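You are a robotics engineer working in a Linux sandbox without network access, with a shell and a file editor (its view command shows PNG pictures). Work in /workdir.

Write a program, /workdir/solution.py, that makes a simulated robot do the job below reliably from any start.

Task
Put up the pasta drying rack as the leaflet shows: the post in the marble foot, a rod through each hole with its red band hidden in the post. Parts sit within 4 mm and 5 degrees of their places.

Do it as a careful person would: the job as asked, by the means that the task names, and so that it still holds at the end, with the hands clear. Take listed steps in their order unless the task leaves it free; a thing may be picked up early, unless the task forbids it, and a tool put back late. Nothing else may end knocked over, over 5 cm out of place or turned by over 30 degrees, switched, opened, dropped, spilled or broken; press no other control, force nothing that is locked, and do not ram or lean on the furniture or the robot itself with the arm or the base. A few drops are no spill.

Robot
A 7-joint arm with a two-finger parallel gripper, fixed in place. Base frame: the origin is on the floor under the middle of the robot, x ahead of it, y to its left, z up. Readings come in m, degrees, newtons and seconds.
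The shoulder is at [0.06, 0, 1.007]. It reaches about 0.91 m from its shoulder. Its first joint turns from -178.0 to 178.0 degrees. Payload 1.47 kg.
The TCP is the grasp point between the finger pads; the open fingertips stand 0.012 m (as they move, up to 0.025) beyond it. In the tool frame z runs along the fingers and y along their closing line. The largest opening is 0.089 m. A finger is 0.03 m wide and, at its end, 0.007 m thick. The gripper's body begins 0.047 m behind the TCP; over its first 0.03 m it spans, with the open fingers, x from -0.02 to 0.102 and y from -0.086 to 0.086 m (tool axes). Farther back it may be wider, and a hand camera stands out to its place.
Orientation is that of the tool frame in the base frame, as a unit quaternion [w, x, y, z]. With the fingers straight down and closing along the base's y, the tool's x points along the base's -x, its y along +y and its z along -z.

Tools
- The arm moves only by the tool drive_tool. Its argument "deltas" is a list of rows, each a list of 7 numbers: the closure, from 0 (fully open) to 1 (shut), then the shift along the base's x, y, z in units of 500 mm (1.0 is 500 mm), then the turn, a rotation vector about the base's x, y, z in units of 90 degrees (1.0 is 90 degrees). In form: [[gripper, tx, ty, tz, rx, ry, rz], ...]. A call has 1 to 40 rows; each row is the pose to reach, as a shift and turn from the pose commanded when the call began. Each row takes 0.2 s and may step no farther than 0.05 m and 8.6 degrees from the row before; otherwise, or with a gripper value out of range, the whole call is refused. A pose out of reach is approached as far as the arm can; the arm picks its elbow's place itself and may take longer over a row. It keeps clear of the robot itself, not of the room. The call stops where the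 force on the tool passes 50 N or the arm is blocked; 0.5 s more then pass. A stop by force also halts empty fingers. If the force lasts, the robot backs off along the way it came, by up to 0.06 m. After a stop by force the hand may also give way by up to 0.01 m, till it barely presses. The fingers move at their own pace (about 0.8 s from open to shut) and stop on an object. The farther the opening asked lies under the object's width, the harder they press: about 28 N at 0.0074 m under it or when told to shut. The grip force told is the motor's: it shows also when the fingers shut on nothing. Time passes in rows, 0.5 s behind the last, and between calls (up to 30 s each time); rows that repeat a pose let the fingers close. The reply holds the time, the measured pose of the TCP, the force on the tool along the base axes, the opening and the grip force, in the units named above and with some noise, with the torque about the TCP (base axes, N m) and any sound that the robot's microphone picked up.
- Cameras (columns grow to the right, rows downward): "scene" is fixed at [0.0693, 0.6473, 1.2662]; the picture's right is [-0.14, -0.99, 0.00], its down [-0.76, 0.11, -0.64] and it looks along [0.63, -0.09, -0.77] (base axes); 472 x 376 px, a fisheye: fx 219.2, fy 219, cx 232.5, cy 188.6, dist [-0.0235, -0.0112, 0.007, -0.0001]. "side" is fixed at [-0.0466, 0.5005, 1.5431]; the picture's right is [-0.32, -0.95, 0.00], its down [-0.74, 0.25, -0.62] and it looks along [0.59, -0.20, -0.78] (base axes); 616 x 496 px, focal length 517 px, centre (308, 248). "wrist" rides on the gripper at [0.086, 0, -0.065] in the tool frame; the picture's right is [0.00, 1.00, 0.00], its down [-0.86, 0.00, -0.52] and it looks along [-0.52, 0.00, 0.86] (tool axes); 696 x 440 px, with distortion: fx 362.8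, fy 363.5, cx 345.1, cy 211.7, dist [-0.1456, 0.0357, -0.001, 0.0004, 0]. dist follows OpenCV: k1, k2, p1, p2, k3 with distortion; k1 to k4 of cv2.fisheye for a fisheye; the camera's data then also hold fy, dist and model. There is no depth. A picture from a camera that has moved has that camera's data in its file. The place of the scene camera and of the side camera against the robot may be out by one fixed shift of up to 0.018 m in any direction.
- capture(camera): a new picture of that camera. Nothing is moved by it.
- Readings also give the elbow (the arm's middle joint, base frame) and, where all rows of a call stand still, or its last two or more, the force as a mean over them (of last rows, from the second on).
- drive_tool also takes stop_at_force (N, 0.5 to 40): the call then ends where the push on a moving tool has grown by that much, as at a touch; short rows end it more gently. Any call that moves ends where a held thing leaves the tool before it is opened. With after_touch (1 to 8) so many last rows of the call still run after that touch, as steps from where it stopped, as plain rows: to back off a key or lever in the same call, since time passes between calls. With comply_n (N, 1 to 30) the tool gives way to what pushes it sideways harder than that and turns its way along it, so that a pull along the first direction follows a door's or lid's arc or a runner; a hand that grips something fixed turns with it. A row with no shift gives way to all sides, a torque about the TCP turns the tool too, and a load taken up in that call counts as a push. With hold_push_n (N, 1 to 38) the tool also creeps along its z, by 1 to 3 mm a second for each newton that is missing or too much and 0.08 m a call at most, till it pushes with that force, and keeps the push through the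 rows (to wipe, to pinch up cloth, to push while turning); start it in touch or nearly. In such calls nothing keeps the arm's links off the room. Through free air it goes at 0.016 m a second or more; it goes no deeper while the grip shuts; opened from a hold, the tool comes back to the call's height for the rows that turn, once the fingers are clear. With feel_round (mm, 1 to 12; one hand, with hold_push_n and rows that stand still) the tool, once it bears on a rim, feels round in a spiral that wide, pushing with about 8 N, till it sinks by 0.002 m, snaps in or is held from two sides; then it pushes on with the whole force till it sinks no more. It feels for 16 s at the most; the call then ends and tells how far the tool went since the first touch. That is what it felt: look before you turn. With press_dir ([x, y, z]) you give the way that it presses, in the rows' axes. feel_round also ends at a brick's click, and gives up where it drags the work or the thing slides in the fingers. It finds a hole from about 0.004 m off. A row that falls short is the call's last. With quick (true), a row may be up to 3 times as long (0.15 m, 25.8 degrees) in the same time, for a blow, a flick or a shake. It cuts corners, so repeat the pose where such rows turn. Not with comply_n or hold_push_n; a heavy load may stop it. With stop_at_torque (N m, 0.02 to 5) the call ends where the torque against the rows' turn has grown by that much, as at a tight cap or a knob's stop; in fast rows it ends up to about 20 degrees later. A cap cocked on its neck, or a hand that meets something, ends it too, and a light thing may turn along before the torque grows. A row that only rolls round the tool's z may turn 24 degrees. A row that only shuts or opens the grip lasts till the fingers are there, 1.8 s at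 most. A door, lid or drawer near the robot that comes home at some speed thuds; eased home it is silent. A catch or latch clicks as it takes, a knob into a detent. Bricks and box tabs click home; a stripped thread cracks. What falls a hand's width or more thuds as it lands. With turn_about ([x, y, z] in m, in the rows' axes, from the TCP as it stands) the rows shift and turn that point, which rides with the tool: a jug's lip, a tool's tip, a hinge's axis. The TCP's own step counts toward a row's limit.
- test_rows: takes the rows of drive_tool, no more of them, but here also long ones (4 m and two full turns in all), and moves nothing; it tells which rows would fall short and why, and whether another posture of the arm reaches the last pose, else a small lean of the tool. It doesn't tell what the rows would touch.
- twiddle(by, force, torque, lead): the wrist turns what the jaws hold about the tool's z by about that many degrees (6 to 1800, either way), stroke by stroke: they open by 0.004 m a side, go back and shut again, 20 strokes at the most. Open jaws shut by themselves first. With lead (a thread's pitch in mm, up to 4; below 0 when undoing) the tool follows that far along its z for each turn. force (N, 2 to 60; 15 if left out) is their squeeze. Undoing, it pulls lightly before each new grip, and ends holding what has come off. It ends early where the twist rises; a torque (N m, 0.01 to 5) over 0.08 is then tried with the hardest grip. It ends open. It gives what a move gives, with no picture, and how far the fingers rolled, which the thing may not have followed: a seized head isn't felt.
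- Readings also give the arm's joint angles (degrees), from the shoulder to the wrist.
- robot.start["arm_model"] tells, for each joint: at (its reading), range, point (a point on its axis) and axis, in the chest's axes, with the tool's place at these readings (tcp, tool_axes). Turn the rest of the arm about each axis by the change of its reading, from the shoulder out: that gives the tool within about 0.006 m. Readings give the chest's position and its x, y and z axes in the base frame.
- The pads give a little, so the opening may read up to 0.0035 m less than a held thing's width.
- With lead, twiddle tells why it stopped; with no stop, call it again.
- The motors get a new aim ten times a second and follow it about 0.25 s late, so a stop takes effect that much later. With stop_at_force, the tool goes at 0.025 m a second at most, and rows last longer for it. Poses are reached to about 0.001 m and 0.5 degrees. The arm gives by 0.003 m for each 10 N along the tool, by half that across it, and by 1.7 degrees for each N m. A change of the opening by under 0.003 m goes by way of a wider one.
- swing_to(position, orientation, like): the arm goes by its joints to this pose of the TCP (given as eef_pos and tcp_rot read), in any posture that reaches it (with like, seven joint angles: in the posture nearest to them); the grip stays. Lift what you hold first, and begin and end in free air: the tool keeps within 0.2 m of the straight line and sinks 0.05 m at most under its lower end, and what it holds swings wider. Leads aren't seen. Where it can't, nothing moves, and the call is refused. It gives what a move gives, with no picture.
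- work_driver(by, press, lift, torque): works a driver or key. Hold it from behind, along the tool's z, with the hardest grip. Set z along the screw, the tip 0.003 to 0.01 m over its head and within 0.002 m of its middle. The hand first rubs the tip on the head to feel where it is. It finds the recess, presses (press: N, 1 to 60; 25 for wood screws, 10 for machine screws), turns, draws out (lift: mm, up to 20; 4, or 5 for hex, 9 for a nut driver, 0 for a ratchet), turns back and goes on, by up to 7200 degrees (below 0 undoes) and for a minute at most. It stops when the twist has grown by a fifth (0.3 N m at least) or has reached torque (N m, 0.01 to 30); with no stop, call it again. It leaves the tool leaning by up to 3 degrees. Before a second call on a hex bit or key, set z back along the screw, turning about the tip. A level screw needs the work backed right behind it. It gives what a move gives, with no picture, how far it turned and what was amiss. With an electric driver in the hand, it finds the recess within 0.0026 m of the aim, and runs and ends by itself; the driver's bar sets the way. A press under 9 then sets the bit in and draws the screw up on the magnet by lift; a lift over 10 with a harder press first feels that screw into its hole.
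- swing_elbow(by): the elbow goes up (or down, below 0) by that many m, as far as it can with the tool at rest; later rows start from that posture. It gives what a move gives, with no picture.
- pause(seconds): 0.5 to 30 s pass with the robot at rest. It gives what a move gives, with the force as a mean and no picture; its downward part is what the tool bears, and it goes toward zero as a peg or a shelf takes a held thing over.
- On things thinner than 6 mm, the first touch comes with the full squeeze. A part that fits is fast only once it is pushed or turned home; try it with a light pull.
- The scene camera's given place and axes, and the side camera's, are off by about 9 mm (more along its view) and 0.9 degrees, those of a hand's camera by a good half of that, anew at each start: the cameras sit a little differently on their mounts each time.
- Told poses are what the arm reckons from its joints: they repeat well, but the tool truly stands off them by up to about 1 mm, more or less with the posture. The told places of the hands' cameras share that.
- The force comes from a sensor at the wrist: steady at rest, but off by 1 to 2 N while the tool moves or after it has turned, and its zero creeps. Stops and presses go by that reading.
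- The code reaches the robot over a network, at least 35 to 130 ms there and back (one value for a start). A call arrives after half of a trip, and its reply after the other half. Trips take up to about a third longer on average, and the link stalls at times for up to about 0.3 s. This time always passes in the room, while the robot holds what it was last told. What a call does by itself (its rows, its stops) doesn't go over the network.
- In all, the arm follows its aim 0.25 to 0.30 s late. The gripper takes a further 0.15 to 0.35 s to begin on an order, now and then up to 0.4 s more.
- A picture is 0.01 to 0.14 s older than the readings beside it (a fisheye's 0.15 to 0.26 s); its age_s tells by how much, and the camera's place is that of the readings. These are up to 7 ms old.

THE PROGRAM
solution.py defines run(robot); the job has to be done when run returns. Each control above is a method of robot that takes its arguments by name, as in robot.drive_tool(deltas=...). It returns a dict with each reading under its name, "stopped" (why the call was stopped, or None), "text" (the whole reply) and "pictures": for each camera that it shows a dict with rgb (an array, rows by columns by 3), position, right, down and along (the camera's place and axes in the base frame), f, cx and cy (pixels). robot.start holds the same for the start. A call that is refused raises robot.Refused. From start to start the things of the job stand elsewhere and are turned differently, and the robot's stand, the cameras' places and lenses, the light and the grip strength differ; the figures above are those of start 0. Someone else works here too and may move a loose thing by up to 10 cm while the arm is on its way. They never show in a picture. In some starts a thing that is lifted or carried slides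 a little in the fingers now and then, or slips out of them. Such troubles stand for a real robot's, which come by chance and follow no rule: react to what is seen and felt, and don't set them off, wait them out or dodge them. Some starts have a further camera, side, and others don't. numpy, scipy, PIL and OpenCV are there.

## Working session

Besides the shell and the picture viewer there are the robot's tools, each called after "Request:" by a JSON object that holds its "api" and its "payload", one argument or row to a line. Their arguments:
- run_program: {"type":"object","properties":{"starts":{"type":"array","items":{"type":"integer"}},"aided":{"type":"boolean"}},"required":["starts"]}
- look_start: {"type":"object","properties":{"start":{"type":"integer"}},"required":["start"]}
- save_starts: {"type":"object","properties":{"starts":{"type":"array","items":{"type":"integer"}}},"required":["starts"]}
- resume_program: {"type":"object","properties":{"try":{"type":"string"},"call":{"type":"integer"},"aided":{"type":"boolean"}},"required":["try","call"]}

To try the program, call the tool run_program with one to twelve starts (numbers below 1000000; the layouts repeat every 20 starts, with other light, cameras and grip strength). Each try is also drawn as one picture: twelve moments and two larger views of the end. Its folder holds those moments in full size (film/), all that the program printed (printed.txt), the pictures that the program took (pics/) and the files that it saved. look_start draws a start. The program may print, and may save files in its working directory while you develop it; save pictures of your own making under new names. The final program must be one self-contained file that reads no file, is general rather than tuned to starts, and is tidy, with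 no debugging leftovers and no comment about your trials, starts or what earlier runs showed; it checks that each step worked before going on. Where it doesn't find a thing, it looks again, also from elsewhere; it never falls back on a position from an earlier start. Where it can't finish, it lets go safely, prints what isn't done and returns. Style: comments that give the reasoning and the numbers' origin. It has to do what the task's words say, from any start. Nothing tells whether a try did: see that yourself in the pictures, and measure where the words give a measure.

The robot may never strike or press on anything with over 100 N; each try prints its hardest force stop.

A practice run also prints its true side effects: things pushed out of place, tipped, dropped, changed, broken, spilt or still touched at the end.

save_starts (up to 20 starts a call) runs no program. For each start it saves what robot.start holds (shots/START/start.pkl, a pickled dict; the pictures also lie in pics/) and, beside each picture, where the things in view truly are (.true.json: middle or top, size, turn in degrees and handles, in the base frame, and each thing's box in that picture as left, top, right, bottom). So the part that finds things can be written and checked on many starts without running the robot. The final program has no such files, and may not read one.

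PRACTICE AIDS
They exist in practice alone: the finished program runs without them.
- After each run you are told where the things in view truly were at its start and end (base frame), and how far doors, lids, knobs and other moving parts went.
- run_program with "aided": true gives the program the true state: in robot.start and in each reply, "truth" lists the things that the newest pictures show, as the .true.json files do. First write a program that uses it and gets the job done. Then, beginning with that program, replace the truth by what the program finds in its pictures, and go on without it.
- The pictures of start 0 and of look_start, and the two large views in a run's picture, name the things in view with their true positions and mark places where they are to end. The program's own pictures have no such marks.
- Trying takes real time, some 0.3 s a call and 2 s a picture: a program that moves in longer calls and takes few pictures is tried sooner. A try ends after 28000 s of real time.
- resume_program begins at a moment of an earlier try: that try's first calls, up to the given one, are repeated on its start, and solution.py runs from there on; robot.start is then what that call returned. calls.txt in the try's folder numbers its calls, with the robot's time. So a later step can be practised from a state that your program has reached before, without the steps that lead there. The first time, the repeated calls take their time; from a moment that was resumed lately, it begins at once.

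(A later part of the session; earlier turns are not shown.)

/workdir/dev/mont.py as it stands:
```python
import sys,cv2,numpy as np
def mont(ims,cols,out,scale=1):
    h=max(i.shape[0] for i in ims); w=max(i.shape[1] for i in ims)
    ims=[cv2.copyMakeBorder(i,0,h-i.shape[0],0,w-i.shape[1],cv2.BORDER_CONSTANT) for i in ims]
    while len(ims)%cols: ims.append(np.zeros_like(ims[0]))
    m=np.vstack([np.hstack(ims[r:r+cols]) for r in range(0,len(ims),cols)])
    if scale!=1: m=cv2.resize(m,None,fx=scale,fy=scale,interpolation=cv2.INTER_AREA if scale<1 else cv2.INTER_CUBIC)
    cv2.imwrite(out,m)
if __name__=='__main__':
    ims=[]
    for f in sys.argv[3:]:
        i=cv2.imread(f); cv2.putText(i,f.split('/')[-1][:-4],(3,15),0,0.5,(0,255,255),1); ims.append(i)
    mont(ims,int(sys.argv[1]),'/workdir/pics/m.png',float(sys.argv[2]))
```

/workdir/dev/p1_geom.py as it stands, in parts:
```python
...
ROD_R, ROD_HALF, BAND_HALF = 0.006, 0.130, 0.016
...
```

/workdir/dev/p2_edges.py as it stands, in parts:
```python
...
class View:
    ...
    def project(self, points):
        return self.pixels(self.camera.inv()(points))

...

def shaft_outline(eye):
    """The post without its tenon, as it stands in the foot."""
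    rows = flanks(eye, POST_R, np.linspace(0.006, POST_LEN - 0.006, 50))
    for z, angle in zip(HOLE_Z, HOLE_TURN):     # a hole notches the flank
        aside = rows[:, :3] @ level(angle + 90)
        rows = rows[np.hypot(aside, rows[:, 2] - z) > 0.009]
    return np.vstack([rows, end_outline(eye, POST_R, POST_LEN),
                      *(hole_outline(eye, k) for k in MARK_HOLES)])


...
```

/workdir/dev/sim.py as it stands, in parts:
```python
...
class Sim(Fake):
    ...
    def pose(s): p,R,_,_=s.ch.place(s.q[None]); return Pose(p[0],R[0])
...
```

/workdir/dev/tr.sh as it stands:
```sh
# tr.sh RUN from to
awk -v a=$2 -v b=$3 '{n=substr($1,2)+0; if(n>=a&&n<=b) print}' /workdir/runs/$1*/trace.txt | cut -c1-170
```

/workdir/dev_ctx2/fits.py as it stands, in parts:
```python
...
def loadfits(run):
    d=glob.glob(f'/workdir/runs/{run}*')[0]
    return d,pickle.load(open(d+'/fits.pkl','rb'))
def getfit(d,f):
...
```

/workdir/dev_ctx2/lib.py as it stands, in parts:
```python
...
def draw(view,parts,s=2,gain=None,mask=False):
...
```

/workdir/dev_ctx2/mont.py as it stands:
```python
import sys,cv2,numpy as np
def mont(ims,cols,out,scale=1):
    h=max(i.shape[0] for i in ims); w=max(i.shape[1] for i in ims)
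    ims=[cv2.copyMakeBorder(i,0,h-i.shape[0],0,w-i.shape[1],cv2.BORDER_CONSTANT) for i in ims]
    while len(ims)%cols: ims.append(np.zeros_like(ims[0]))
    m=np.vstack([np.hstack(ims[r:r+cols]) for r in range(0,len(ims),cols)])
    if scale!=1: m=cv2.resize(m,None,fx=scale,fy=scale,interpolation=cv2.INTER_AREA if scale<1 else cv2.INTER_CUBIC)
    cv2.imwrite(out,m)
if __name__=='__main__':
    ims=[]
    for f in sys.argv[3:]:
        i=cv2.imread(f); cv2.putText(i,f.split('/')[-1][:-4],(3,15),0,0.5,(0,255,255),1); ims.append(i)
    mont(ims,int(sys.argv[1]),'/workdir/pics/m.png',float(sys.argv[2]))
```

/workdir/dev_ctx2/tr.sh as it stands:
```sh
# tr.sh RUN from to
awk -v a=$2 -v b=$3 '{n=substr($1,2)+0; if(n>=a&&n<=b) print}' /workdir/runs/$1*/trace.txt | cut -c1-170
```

```bash
cd /workdir; cp -r dev dev_ctx4a; sed -n 1,70p runs/011_start20/trace.txt | cut -c1-200
```

```text
#1 travel [-25 0] 0.09 [37 -4 -18 76 2 114 -150] 1
#4 travel [-25 15] 0.54 [47 -1 4 85 -4 90 -143] 1
#7 survey <546.5 418.7 758.7 | -0.00 0.00 45.66> <671.2 551.2 740.0 | 0.00 0.00 46.71> 8 [0.7604 0.1326 0.7482]
#7 travel [-30 0] 0.08 [59 10 -12 109 -8 47 -138] 1
#10 travel [-90 0] 0.16 [64 45 -8 61 -21 83 -68] 1
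#13 travel [-170 0] 0.09 [19 5 18 114 4 38 -16] 1
#16 travel [95 0] 0.17 [18 45 6 59 21 86 64] 1
#19 travel [40 15] 0.63 [44 40 -2 70 -1 73 143] 1
#22 mount <-9.7 -7.8 -15.1 | -0.24 -0.29 0.21> [0 0.11 -0.02 -0.11 0.02 -0.1 -0] <534.9 407.0 771.8 | -0.00 0.00 45.09> [0.99 0.96 0.93 0.96 0.95 0.95 0.96 0.88 0.92]
#22 travel [23.97 0] 0.28 [16 50 -13 45 10 84 152] 1
#25 post [0.7755 0.1448 0.7588] 0.7074
#26 travel [0.115 5] 1.76 [9 61 1 45 2 68 144] 1
#29 post <0.1 -0.3 -0.7 | -0.06 0.08 -0.06> 147 0.7823
#32 travel 180 1.56 [74 18 -24 125 -134 52 -17] 2
#33 REFUSED swing_to it found no way there; nothing moved [ 10  61   0  45   3  68 143] [ 22  45  -6  47 -27  93 110]
#33 travel 180 1.58 [-94 -21 142 125 -133 48 -14] 2
#40 held <0.3 0.5 0.9 | 0.32 -0.07 -0.02> 70 0.8714 0.0356
#41 stopped: stopped in row 4: limit [0.6, 0.2, -0.7]
#42 stopped: stopped in row 3: limit [0.3, 0.0, 0.4]
#47 stopped: stopped in row 5: limit [0.3, 0.4, 0.9]
#47 touch -0.0369 sunk -0.0387 [0.3 0.4 0.9]
#49 stopped: stopped in row 5: limit [0.2, 0.6, 0.3]
#49 touch -0.0369 sunk -0.0389 [0.2 0.6 0.3]
#51 stopped: stopped in row 5: limit [0.8, 0.3, -0.1]
#51 touch -0.0369 sunk -0.0385 [0.8 0.3 -0.1]
#51 !! Setback: the tenon didn't go into the socket.
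#53 travel [25 15] 1.04 [-13 -34 52 105 29 90 151] 2
#58 REFUSED swing_to it found no way there; nothing moved [-28 -32  68 109  -7  81 115] [-13 -34  52 105  29  90 151]
#58 travel [25 15] 1.17 [-29 44 125 104 -39 97 -149] 2
#65 travel 180 1.54 [61 17 -11 126 -135 54 -19] 2
#71 held <7.3 -4.6 -0.0 | -2.17 -3.41 -0.00> 61 0.9508 0.0356
#72 stopped: stopped in row 4: limit [0.2, -0.2, -0.8]
#73 stopped: stopped in row 2: limit [0.0, -0.2, 0.0]
#78 stopped: stopped in row 6: limit [0.9, 0.4, -0.1]
#78 touch -0.0336 sunk -0.0358 [0.9 0.4 -0.1]
#80 stopped: stopped in row 6: limit [0.2, 0.4, 0.9]
#80 touch -0.0336 sunk -0.0361 [0.2 0.4 0.9]
#82 stopped: stopped in row 6: limit [1.1, 0.2, 0.2]
#82 touch -0.0336 sunk -0.0354 [1.1 0.2 0.2]
#82 !! Setback: the tenon didn't go into the socket.
#84 travel back 0.48 [9 54 0 54 5 64 142] 2
#91 travel [25 15] 1.04 [42 -3 -11 86 3 91 145] 1
#94 travel [25 15] 0.8 [37 -3 -6 86 3 91 145] 1
#97 travel [25 15] 1.08 [25 -6 -20 88 1 90 146] 1
#100 survey <535.4 407.0 771.9 | -0.00 0.00 44.93> <671.2 551.2 740.0 | 0.00 0.00 46.71> 8 [0.7519 0.1163 0.757]
#100 travel [45.89 0] 0.22 [8 46 0 50 0 82 133] 1
#103 post [0.7509 0.1157 0.7589] 0.9591
#104 travel [0.115 5] 2.79 [8 51 0 62 3 61 141] 1
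#107 post <-0.1 -0.3 0.0 | 0.02 0.09 0.04> 131 1
#110 travel 180 2.51 [-7 21 41 129 155 52 8] 2
#117 held <-0.7 -0.9 0.0 | -0.04 0.23 -0.00> 59 0.9153 0.0356
#119 stopped: stopped in row 22: limit [0.6, 0.2, 0.0]
#124 stopped: stopped in row 17: limit [-0.3, -0.4, 0.3]
#124 touch 0.0042 sunk 0.0246 [-0.3 -0.4 0.3]
#126 travel [-45 0] 0.39 [87 10 -35 86 -11 74 -121] 2
#130 travel [44.33 0] 1.09 [6 5 21 90 15 73 120] 1
#133 post <-0.5 0.4 0.2 | 0.17 0.06 -0.34> [536 407.1 772.1] 325 0.9015
#133 costs [0.3215 1.334 1.804 2.312 1.827 2.802]
#134 travel [-0.05 20 0 1] 0.95 [74 17 -15 125 -12 20 -140] 2
#138 rod <0.2 -0.1 -0.6 | -0.36 0.21 -0.00> 0.7592 76 1
#141 travel [180 0.4] 0.51 [74 17 -3 95 -17 76 -58] 2
#145 held <-0.2 -0.2 0.3 | -0.19 0.08 0.00> 43 0.9767 0.0116
#145 post <0.1 -0.1 0.2 | -0.04 0.02 -0.05> 124 0.8871
#148 held <0.0 -0.1 -0.1 | 0.04 -0.04 -0.00> 45 0.9556 0.0116
#151 pushed 0 <1.7 0.2 0.4 | -0.10 -2.94 -0.11> [-0.7 0 -0]
#154 travel [-11.03 0] 0.47 [115 -13 -62 104 -21 64 -150] 1
#157 post <0.1 0.4 0.2 | 0.04 -0.08 -0.03> [536.2 406.8 772.5] 151 0.8742
#157    sits 0 [0.4715 -0.3139 -0.3811] 0.3179 61 0.9508
#157 costs [0.1579 1.145 1.367 2.108 1.592 2.621]
#157 travel [-0.11 20 0 1] 1.88 [14 21 8 117 12 23 145] 2
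```

View /workdir/runs/011_start21/film.png

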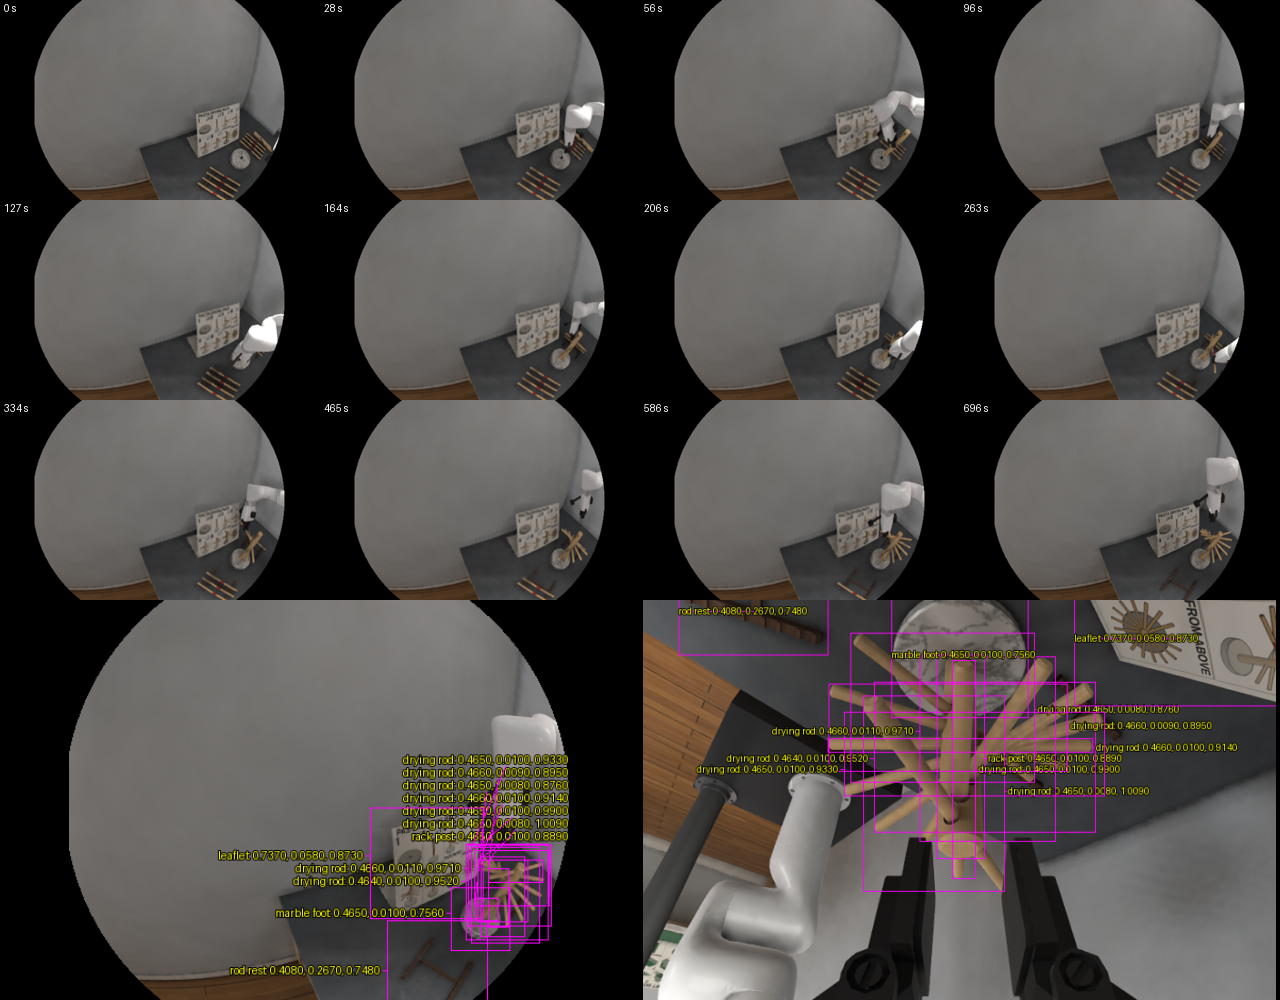

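```bash
cd /workdir; cat dev/fits.py; cat dev/lib.py; python3 dev/fits.py 011_start20 2 1 25 29 40 103
```

```text
# usage: fits.py RUNPREFIX [cols scale call...]   (lists fits, or draws the last fit made at those calls)
from lib import *
SH={v.outline.__name__:v for v in list(globals().values()) if isinstance(v,Shape)}
def loadfits(run):
    d=glob.glob(f'/workdir/runs/{run}*')[0]
    return d,pickle.load(open(d+'/fits.pkl','rb'))
def getfit(d,f):
    pics=sorted(glob.glob(d+'/pics/*_wrist.png'),key=lambda n:int(n.split('/')[-1].split('_')[0]))
    m=Part(None,Pose(*f['mount']))
    z=Unknown(np.radians([0.01, 0.2, 0.2, 0.2, 0.2, 0.2, 0.01])); z.off=f['zeros']
    V=[View(dict(meta,rgb=cv2.imread(pics[n])[...,::-1]),Stance(Pose(*t[0]),t[1],t[2],z),g,m) for n,meta,t,g in f['views']]
    for v,x in zip(V,f['views']): v.jitter.off=x[2][3]
    P=[]
    for name,pose,prior,slack,seen,share in f['parts']:
        p=Part(SH[name],Pose(*prior)); p.pose=Pose(*pose); p.slack=slack; p.off=p.prior.offset(p.pose); P.append(p)
    return V,P
if __name__=='__main__':
    d,F=loadfits(sys.argv[1])
    if len(sys.argv)==2:
        for f in F: print(f['call'],[v[0] for v in f['views']],[(p[0][:4],int(p[4]),round(float(p[5]),2)) for p in f['parts']])
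    else:
        ims=[]
        for c in sys.argv[4:]:
            V,P=getfit(d,[f for f in F if f['call']<=int(c.rstrip('a'))][-1])
            for v in (V if c.endswith('a') else V[-1:]):
                im=draw(v,P,float(sys.argv[3])); cv2.putText(im,c,(3,15),0,0.5,(0,255,255)); ims.append(im)
        mont(ims,int(sys.argv[2]),'/workdir/pics/m.png')
import glob,pickle,sys,json
sys.path.insert(0,'/workdir/dev'); sys.path.insert(0,'/workdir')
from mont import mont
def trace(*a): print(*a)
def trace_fit(*a): pass
for f in sorted(glob.glob('/workdir/dev/p[0-9]_*.py')): exec(compile(open(f).read(),f,'exec'))
np.set_printoptions(precision=4,suppress=True,linewidth=200)
def draw(view,parts,s=2,gain=None,mask=False):
    gain=gain or 230/np.percentile(view.rgb,99.5)
    im=cv2.resize(np.uint8(np.clip(view.rgb[...,::-1]*gain,0,255)),None,fx=s,fy=s,interpolation=cv2.INTER_CUBIC)
    if mask:
        c,_=cv2.findContours(cv2.resize(np.uint8(1-view.clear()),None,fx=s,fy=s,interpolation=0),cv2.RETR_LIST,cv2.CHAIN_APPROX_SIMPLE); cv2.drawContours(im,c,-1,(255,100,0),1)
    for p in parts:
        tc=view.camera.inv()*p.pose
        for u in view.pixels(tc(p.shape.outline(tc.inv().p)[:,:3])):
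            if abs(u).max()<3000: cv2.circle(im,tuple(int(round(x)) for x in (u+0.5)*s-0.5),1,(0,255,0) if p.shape.radius<0.01 else (255,0,255),-1)
    return im
def show(pose,ref=None):
    o=(ref or Pose()).offset(pose); return np.round(np.r_[o[:3]*1000,np.degrees(o[3:])],2)
def toolof(l):
    q=l['tcp_rot']; return Pose(l['eef_pos'],Rotation.from_quat([*q[1:],q[0]]).as_matrix())
class Fake:
    class Refused(Exception): pass
    def __init__(s,start): s.start=start
```

View /workdir/pics/m.png

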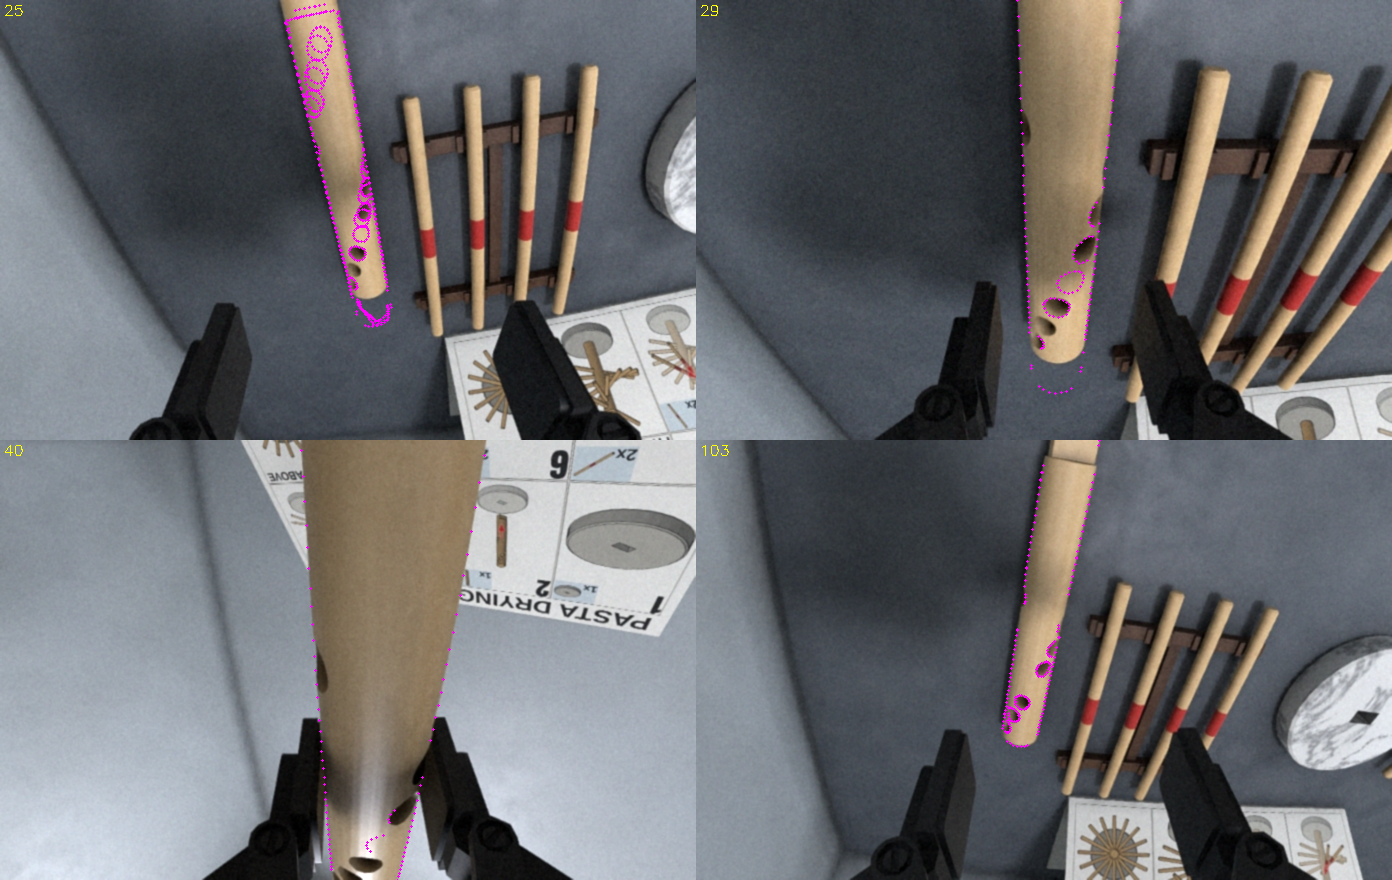

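```bash
cd /workdir; sh dev/tr.sh 011_start22 215 330 | cut -c1-170
```

```text
#218 pushed 4 <-0.0 -0.2 -0.6 | -0.14 -0.58 0.05> [-0.6 -0.3 0.2]
#221 travel [-106.2 0] 0.11 [26 15 -5 73 -15 102 -55] 1
#224 post <0.1 0.2 -0.4 | -0.01 -0.02 -0.18> [516.6 11.55 773.1] 124 0.8952
#224    sits 4 [-0.8982 0.0323 0.8961] -0.1035 61 0.8361
#224 costs [0.4018 1.324 1.684 1.311 1.582 2.807]
#224 travel [-0.05 20 0 -1] 0.48 [-11 21 -12 110 -6 65 -29] 2
#228 rod <0.5 -0.8 1.4 | -0.04 0.04 -0.00> 0.7585 67 0.9701
#231 travel [0 0.4] 0.37 [-35 -32 -5 135 15 68 112] 2
#236 held <0.6 0.1 -0.6 | -0.17 -0.00 0.00> 63 0.873 0.0119
#236 post <-0.2 -0.6 -0.6 | 0.23 0.09 0.05> 136 0.9118
#239 held <-0.0 0.0 -0.2 | -0.03 -0.14 -0.00> 63 1 0.0119
#242 pushed 5 <1.1 0.0 -0.2 | -0.19 -2.72 0.03> [-0.3 0.4 -0.1]
#245 travel [96.29 0] 0.13 [-44 10 26 82 13 97 65] 2
#249 post <0.0 0.4 -0.6 | -0.07 -0.06 -0.27> [516.4 11.33 771.8] 81 0.9383
#249    sits 5 [0.3871 1.323 -1.61] 0.4583 61 0.8033
#249 travel [0 [-0.105 20] 0] 0.29 [-10 -43 -3 144 10 62 141] 1
#253 pushed 5 <0.3 -0.4 0.1 | -0.17 -0.35 -0.04> [-0.4 0.4 0.1]
#256 travel [95.95 0] 0.15 [-45 10 27 82 13 96 65] 1
#259 post <-0.3 0.4 -0.2 | -0.10 -0.02 -0.10> [516 11.71 771.6] 82 0.9146
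#259    sits 5 [0.8192 1.057 2.61] 0.1403 60 0.8
#259 travel [0 [-0.105 20] 0] 0.31 [-8 -43 -3 144 9 62 143] 1
#263 pushed 5 <0.3 -0.1 0.1 | -0.22 0.73 0.30> [0.2 0.6 -0]
#266 travel [95.77 0] 0.15 [-45 9 27 82 13 96 65] 1
#269 post <0.2 0.2 -0.6 | -0.05 -0.03 -0.24> [516.3 11.88 771] 81 0.9506
#269    sits 5 [-0.2658 0.1828 2.833] -0.394 60 0.75
#269 travel [0 [-0.105 20] 0] 0.32 [-10 -42 -1 143 10 62 143] 1
#273 pushed 5 <0.4 -1.1 0.4 | 0.14 0.69 -0.18> [0.7 0.2 0.2]
#276 travel [95.49 0] 0.14 [-46 9 28 83 13 96 65] 1
#279 post <-0.3 0.1 -0.2 | -0.07 -0.01 -0.31> [516 11.99 770.8] 82 0.9512
#279    sits 5 [-0.4202 -0.0961 3.244] -1.127 64 0.7969
#279 travel [0 [-0.105 20] 0] 0.31 [-9 -41 -2 142 9 63 143] 1
#283 pushed 5 <0.7 0.5 -0.1 | -0.09 0.74 -0.11> [0.3 0.2 -0.2]
#286 travel [95.15 0] 0.15 [-47 9 29 83 13 96 65] 1
#289 post <-0.1 -0.2 -0.2 | -0.02 0.03 -0.14> [515.8 11.83 770.6] 83 0.9398
#289    sits 5 [0.3623 0.5449 -4.655] 0.3167 67 0.7612
#289 travel [0 [-0.105 20] 0] 0.32 [-9 -45 -3 145 9 62 144] 1
#293 pushed 5 <0.1 0.5 -0.0 | -0.20 -1.54 -0.22> [-0.2 0.1 -0.3]
#296 !! Setback: a rod doesn't stay in the middle.
#297 travel [25 0] 0.11 [-23 -3 20 78 -2 112 150] 1
#300 travel [25 0] 0.01 [-14 -5 24 79 -2 112 149] 1
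#303 travel [44.91 0] 0.09 [-9 -26 -9 121 14 75 112] 1
#306 travel [-44.83 0] 0.39 [19 -26 3 122 -16 76 -110] 1
#309 post <1.6 0.8 1.3 | 0.19 0.06 0.33> [515.9 11.21 771.9] 195 0.9179
#309    sits 0 [0.1419 1.239 3.052] -0.2512 89 0.8989
#309    sits 1 [-0.7391 -0.0472 1.153] 0.244 91 0.8132
#309    sits 2 [0.5708 1.863 0.0951] -0.5446 82 0.8415
#309    sits 3 [-0.424 0.7158 0.019] 0.0064 82 0.8902
#309    sits 4 [-0.3127 0.745 -0.1939] 0.0325 100 0.83
#309    sits 5 [0.0685 -0.6961 -1.218] 0.1367 97 0.8969
#309 travel [-25 0] 0.07 [30 -4 -25 78 2 112 -150] 1
#312 survey <514.2 10.4 772.0 | -0.00 0.00 -0.00> <656.1 -21.0 740.0 | 0.00 0.00 -11.07> 2 [0.5157 0.0114 0.8889]
#312 travel [343 0] 0.1 [12 -40 0 133 -10 68 -149] 1
#315 post <0.2 -0.3 0.1 | 0.08 0.02 0.04> [516 10.86 772] 60 0.9
#315    sits 0 [-0.6012 0.9228 1.516] 0.1772 43 1
#315 costs [0.4335 1.219 1.623 1.395 1.712 2.913]
#315 travel [-0.05 20 0 -1] 0.6 [73 14 -26 127 -22 35 -88] 1
#318 rod <0.6 -1.3 -1.1 | 0.33 0.16 -0.00> 0.7574 67 1
#321 travel [0 0.4] 0.33 [-20 -8 -18 109 17 76 92] 3
#328 held <1.6 0.1 -2.8 | 0.04 -0.25 0.00> 63 0.9524 0.0116
#328 post <-0.8 0.9 0.2 | -0.06 0.07 -0.09> 118 0.8729
```

```bash
cd /workdir; sh dev/tr.sh 011_start29 268 420 | cut -c1-170
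```

```text
#268 travel [304.3 0] 0.38 [65 13 -9 80 -16 80 -106] 1
#271 post <0.0 0.1 0.1 | -0.05 -0.01 -0.06> [535 407.7 771.8] 57 0.9123
#271    sits 6 [0.1647 0.9459 -0.4839] -0.3591 61 0.9016
#271 costs [0.7303 1.745 1.917 1.72 2.236 3.208]
#271 travel [-0.05 20 0 1] 0.86 [92 18 -18 124 -11 20 -140] 1
#274 rod <0.4 0.9 0.6 | 0.04 0.22 0.00> 0.7582 69 1
#277 travel [180 -0.4] 0.78 [8 0 1 97 19 87 75] 2
#282 SOUND heard thud
#282 !! Setback: the part has left the fingers.
#285 travel [25 15] 0.61 [10 -3 17 86 5 91 142] 1
#288 travel [25 0] 0.04 [-6 -3 17 78 -2 112 150] 1
#291 travel [25 0] 0.07 [-15 -3 -15 77 -4 112 152] 1
#294 travel [25 0] 0.07 [27 -4 27 78 -2 112 149] 1
#297 travel [25 0] 0.18 [-57 -3 -18 77 -5 112 152] 2
#301 travel [25 0] 0.16 [36 -7 58 78 2 112 145] 2
#305 travel [25 15] 0.58 [-13 -8 13 91 6 91 140] 1
#308 travel [45.02 0] 0.05 [-3 7 31 89 13 73 119] 1
#311 travel [-45.34 0] 0.41 [69 6 -14 89 -16 74 -117] 1
#314 post <-1.0 -0.7 0.0 | 0.19 -0.02 0.48> [535.8 407.3 771.8] 142 0.8803
#314    sits 0 [-0.1378 -0.441 -1.304] -0.0089 77 0.987
#314    sits 1 [0.3096 -0.1424 -0.21] 0.4782 78 0.8974
#314    sits 2 [0.0051 -0.7986 0.5752] 0.2605 80 0.85
#314    sits 3 [-0.0329 -0.8761 1.139] 0.1558 93 0.9247
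#314    sits 4 [-0.134 -0.3691 1.225] 0.0243 97 0.8969
#314    sits 5 [-0.0829 0.142 1.023] 0.0951 86 0.8953
#314    sits 6 [-0.191 0.5068 0.7024] 0.0316 101 0.8416
#314 travel [-25 15] 0.55 [67 -3 -15 86 -5 91 -142] 1
#317 survey <535.6 406.1 772.0 | -0.00 -0.00 0.00> <647.0 523.1 740.0 | 0.00 0.00 48.11> 1 [0.5355 0.4073 0.8888]
#317 costs [0.7901 1.805 1.977 1.78 2.296 3.268]
#317 !! Setback: no rod lies where the hand can take it.
#318 travel [-25 15] 0.67 [61 -3 -8 86 -4 91 -143] 1
#321 travel [-25 0] 0.57 [47 -4 -28 78 1 112 -150] 1
#324 travel [-25 0] 0.21 [21 -5 -45 78 0 112 -148] 1
#327 travel [-25 0] 0.46 [65 -3 -3 78 3 112 -151] 1
#330 travel [25 0] 0.53 [-116 -4 36 78 -1 112 149] 2
#334 travel [25 0] 0.8 [37 -7 57 78 1 112 145] 2
#338 travel [-25 15] 1.24 [34 -8 -6 92 -5 90 -142] 1
#341 travel [-25 15] 1.42 [12 -9 -26 91 -8 91 -139] 1
#344 travel [25 15] 1.04 [38 -8 7 91 5 90 141] 1
#347 travel [25 15] 1.04 [-36 -11 -43 91 -4 90 149] 2
#351 travel [25 15] 0.96 [46 -10 39 91 11 91 136] 2
#355 !! Setback: the marble foot is not to be seen.
#356 travel [-25 15] 1.47 [68 -3 -15 86 -5 91 -142] 1
#359 travel [-25 0] 0.52 [43 -4 -24 78 2 112 -150] 1
#362 travel [-25 0] 0.49 [16 -5 -41 78 0 112 -148] 1
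#365 travel [-25 30] 1.48 [90 -57 11 137 -9 88 -118] 1
#368 travel [-45.02 0] 0.69 [81 6 -27 90 -14 73 -118] 1
#371 travel [44.72 0] 0.53 [8 6 18 89 15 74 118] 1
#374 post <-0.6 0.8 0.4 | -0.07 0.03 0.10> [535.5 407.9 772.2] 154 0.8896
#374    sits 0 [-0.5104 -0.3267 -1.486] -0.0131 77 0.974
#374    sits 1 [-0.3092 -0.0437 -0.8757] 0.361 78 0.9231
#374    sits 2 [-0.6942 -0.638 0.1239] -0.0673 78 0.8974
#374    sits 3 [-0.4732 -0.7399 0.8314] -0.0385 93 0.914
#374    sits 4 [-0.2163 -0.409 1.054] -0.1255 97 0.9278
#374    sits 5 [0.2229 -0.0212 1.069] -0.2832 83 0.8675
#374    sits 6 [-0.0185 0.7243 0.7719] 0.0423 101 0.8614
#374 travel [25 30] 1.16 [22 -28 -7 124 14 70 127] 1
#377 survey <534.5 408.0 772.0 | -0.00 -0.00 -0.00> <647.0 523.1 740.0 | 0.00 0.00 48.11> 1 [0.5352 0.4078 0.8892]
#377 costs [0.5127 1.498 1.722 1.479 1.963 2.991]
#377 travel [-0.05 20 0 1] 1.69 [-10 14 22 125 18 45 69] 1
#380 rod <-0.8 1.7 -3.5 | 0.42 0.39 -0.00> 0.7503 69 1
#383 travel [180 -0.4] 1.06 [0 0 8 96 19 88 75] 2
#387 held <-3.1 0.2 4.3 | 0.05 0.62 -0.00> 63 0.9841 0.0117
#387 post <-0.2 0.1 -0.0 | 0.01 -0.02 0.04> 96 0.9167
#390 held <-0.2 -0.0 0.5 | -0.02 0.26 -0.00> 63 0.9841 0.0117
#393 pushed 7 <1.0 -0.1 -0.0 | 0.10 -2.92 0.09> [-0.5 -0 0]
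#396 travel [-32.63 0] 0.91 [-10 -1 62 98 -13 67 -132] 1
#399 post <0.1 -0.6 -0.5 | -0.03 0.09 -0.00> [535.3 408.4 771.8] 42 0.8333
#399    sits 7 [0.3916 -0.1452 -1.417] -0.3051 58 0.931
#399 travel [180 [-0.115 50] 0] 1.3 [-3 31 14 69 40 92 73] 2
#404 pushed 7 <-0.0 -0.0 0.4 | -0.04 0.43 0.11> [0.2 -0.2 -0.1]
#407 travel [-32.67 0] 1.89 [-6 -1 57 98 -13 67 -132] 2
#411 post <0.3 0.2 0.0 | -0.01 0.02 0.00> [535.2 408 771.8] 42 0.8571
#411    sits 7 [0.3517 0.0858 -0.0408] -0.3982 58 0.9138
#411 travel [-45 0] 0.07 [27 6 30 89 -21 75 -114] 1
#414 travel [44.91 0] 0.41 [8 6 17 89 15 74 118] 1
#417 post <-0.7 0.4 -0.3 | 0.05 0.00 -0.00> [536 408.2 771.5] 105 0.9048
#417    sits 0 [-0.6306 -0.1247 -1.571] 0.4003 75 0.9467
#417    sits 1 [0.4151 -0.2765 -0.2709] 0.3821 71 0.8592
#417    sits 2 [0.0426 -0.7376 0.5123] 0.0946 70 0.8429
#417    sits 3 [0.2005 -0.831 1.148] 0.0823 83 0.9277
#417    sits 4 [0.18 -0.2507 1.182] -0.0129 91 0.9121
#417    sits 5 [0.3013 0.137 1.129] -0.1357 84 0.8571
#417    sits 6 [0.2284 0.6486 0.7471] 0.0466 86 0.8605
#417    sits 7 [0.4141 0.3942 -0.1713] -0.509 88 0.875
#417 !! The rack is up.
#417 !! real 1127 cpu 80 pics 80
```

```bash
cd /workdir; python3 dev/fits.py 011_start22 2 1.3 249 259 279 289
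```

```text
(no output)
```

View /workdir/pics/m.png

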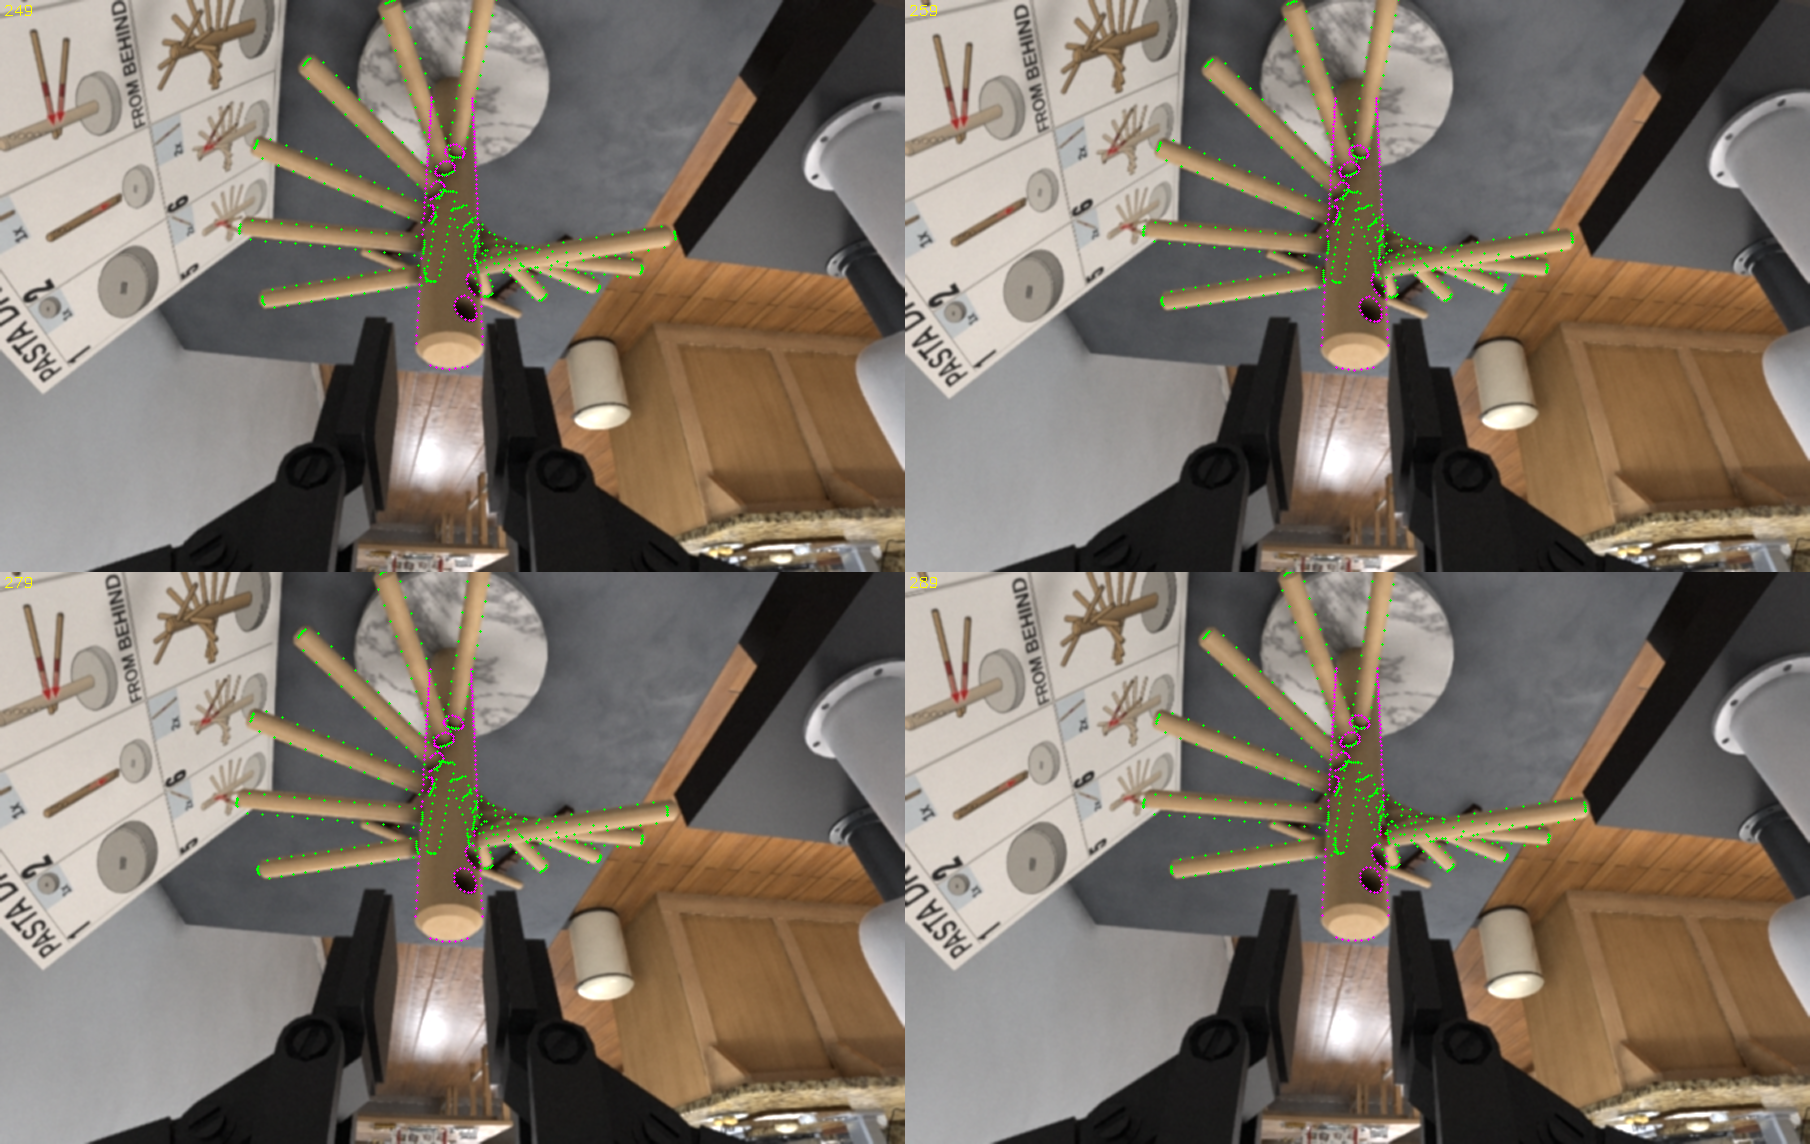

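```bash
cd /workdir; ls runs/011_start21 runs/011_start21/film | head -40; cat runs/011_start21/printed.txt; for s in 20 21 22 27 29 32; do echo "== $s"; grep -E "sits|JAM|stopped" runs/011_start$s/trace.txt | awk '{ if ($2=="sits") printf "%s k%s %s | ", $1,$3,$6; else printf "%s %s | ", $1,$2}' ; echo; done
```

```text
runs/011_start21:
calls.txt
film
film.png
fits.pkl
pics
printed.txt
solution.py
texts.txt
trace.txt

runs/011_start21/film:
00_0s.png
01_28s.png
02_56s.png
03_96s.png
04_127s.png
05_164s.png
06_206s.png
07_263s.png
08_334s.png
09_465s.png
10_586s.png
11_696s.png
#318 The rack is up.
#318 real 944 cpu 83 pics 53
== 20
#41 stopped: | #42 stopped: | #47 stopped: | #49 stopped: | #51 stopped: | #72 stopped: | #73 stopped: | #78 stopped: | #80 stopped: | #82 stopped: | #119 stopped: | #124 stopped: | #157 k0 -0.3811] | #183 k1 -2.898] | #194 k1 -0.4697] | #219 k2 -1.321] | #229 k2 -0.3115] | #256 k3 -0.8518] | #285 k4 3.989] | #295 k4 0.4016] | #317 k5 1.152] | #343 k6 -2.391] | #353 k6 0.8757] | #378 k7 -2.265] | #388 k7 0.3894] | #394 k0 -1.108] | #394 k1 -0.4874] | #394 k2 -0.6796] | #394 k3 -0.6525] | #394 k4 0.4501] | #394 k5 0.1888] | #394 k6 2.345] | #394 k7 0.115] | #397 k6 0.7609] | 
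== 21
#40 stopped: | #45 stopped: | #78 k0 1.175] | #102 k1 1.217] | #112 k1 0.3665] | #136 k2 2.04] | #146 k2 0.0868] | #170 k3 68.65] | #180 k3 -0.5382] | #202 k4 65.33] | #212 k4 -0.1923] | #237 k5 -0.1999] | #261 k6 2.013] | #271 k6 2.902] | #281 k6 0.4028] | #302 k7 -1.526] | #312 k7 -1.1] | #318 k0 1.136] | #318 k1 0.2479] | #318 k2 -0.0177] | #318 k3 -0.6234] | #318 k4 -0.6101] | #318 k5 -0.0299] | #318 k6 0.2949] | #318 k7 -0.7743] | 
== 22
#40 stopped: | #45 stopped: | #79 k0 1.131] | #105 k1 0.7185] | #130 k2 2.072] | #140 k2 -0.4418] | #166 k3 2.505] | #176 k3 -0.917] | #213 k4 2.507] | #224 k4 0.8961] | #249 k5 -1.61] | #259 k5 2.61] | #269 k5 2.833] | #279 k5 3.244] | #289 k5 -4.655] | #309 k0 3.052] | #309 k1 1.153] | #309 k2 0.0951] | #309 k3 0.019] | #309 k4 -0.1939] | #309 k5 -1.218] | #315 k0 1.516] | #340 k6 0.8126] | #362 k7 -0.5194] | #368 k0 3.287] | #368 k1 0.8697] | #368 k2 0.0223] | #368 k3 0.0218] | #368 k4 -0.2246] | #368 k5 -1.035] | #368 k6 0.9767] | #368 k7 0.1746] | #371 k0 1.387] | 
== 27
#46 stopped: | #51 stopped: | #89 k0 -2.212] | #99 k0 0.5997] | #123 k1 -2.757] | #134 k1 1.317] | #161 k2 -3.785] | #171 k2 0.1972] | #201 k3 4.687] | #214 k3 0.2175] | #238 k4 -1.054] | #264 k5 -1.584] | #274 k5 0.8777] | #297 k6 -1.09] | #318 k7 0.915] | #324 k0 -0.5131] | #324 k1 0.8902] | #324 k2 -0.1486] | #324 k3 -0.1726] | #324 k4 -0.6827] | #324 k5 1.407] | #324 k6 -1.217] | #324 k7 1.388] | 
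== 29
#39 stopped: | #44 stopped: | #80 k0 -0.5774] | #104 k1 -0.536] | #133 k2 -2.23] | #143 k2 -0.0803] | #167 k3 3.467] | #177 k3 0.501] | #200 k4 -0.4881] | #227 k5 -3.014] | #237 k5 0.3369] | #261 k6 -1.434] | #271 k6 -0.4839] | #314 k0 -1.304] | #314 k1 -0.21] | #314 k2 0.5752] | #314 k3 1.139] | #314 k4 1.225] | #314 k5 1.023] | #314 k6 0.7024] | #374 k0 -1.486] | #374 k1 -0.8757] | #374 k2 0.1239] | #374 k3 0.8314] | #374 k4 1.054] | #374 k5 1.069] | #374 k6 0.7719] | #399 k7 -1.417] | #411 k7 -0.0408] | #417 k0 -1.571] | #417 k1 -0.2709] | #417 k2 0.5123] | #417 k3 1.148] | #417 k4 1.182] | #417 k5 1.129] | #417 k6 0.7471] | #417 k7 -0.1713] | 
== 32
#42 stopped: | #47 stopped: | #80 k0 1.503] | #90 k0 0.0639] | #115 k1 0.7242] | #138 k2 -1.345] | #148 k2 0.0001] | #173 k3 68.67] | #183 k3 0.315] | #208 k4 69.47] | #219 k4 0.2512] | #245 k5 -0.4115] | #267 k6 -0.5841] | #289 k7 0.2683] | #295 k0 0.1539] | #295 k1 0.5717] | #295 k2 -0.3414] | #295 k3 -0.2035] | #295 k4 0.1393] | #295 k5 0.3115] | #295 k6 0.7867] | #295 k7 -0.4706] | 
```

```bash
cd /workdir; cat > dev/ends.py <<'E'
# ends.py RUN call:k ... zoom on both ends of rod k in all views of that rack fit
from fits import *
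d,F=loadfits(sys.argv[1]); ims=[]
for a in sys.argv[2:]:
    c,k=map(int,a.split(':'))
    V,P=getfit(d,[f for f in F if f['call']<=c and f['parts'][0][0]=='shaft_outline'][-1])
    rod=min(P[1:],key=lambda p:abs(p.pose.p[2]-0.877-0.019*k))
    for v in V:
        im=np.pad(draw(v,[rod,P[0]],6),((600,600),(600,600),(0,0)))
        for e in (-1,0,1):
            u=np.int32((v.project(rod.pose(e*ROD_HALF*Z))+0.5)*6)+600
            u=np.clip(u,150,[im.shape[1]-150,im.shape[0]-150])
            t=im[u[1]-100:u[1]+100,u[0]-150:u[0]+150].copy(); cv2.putText(t,a,(3,15),0,0.5,(0,255,255)); ims.append(t)
mont(ims,6,'/workdir/pics/m.png')
E
python3 dev/ends.py 011_start22 249:5 259:5 269:5 279:5 289:5 79:0 309:0 315:0 368:0 371:0
```

```text
(no output)
```

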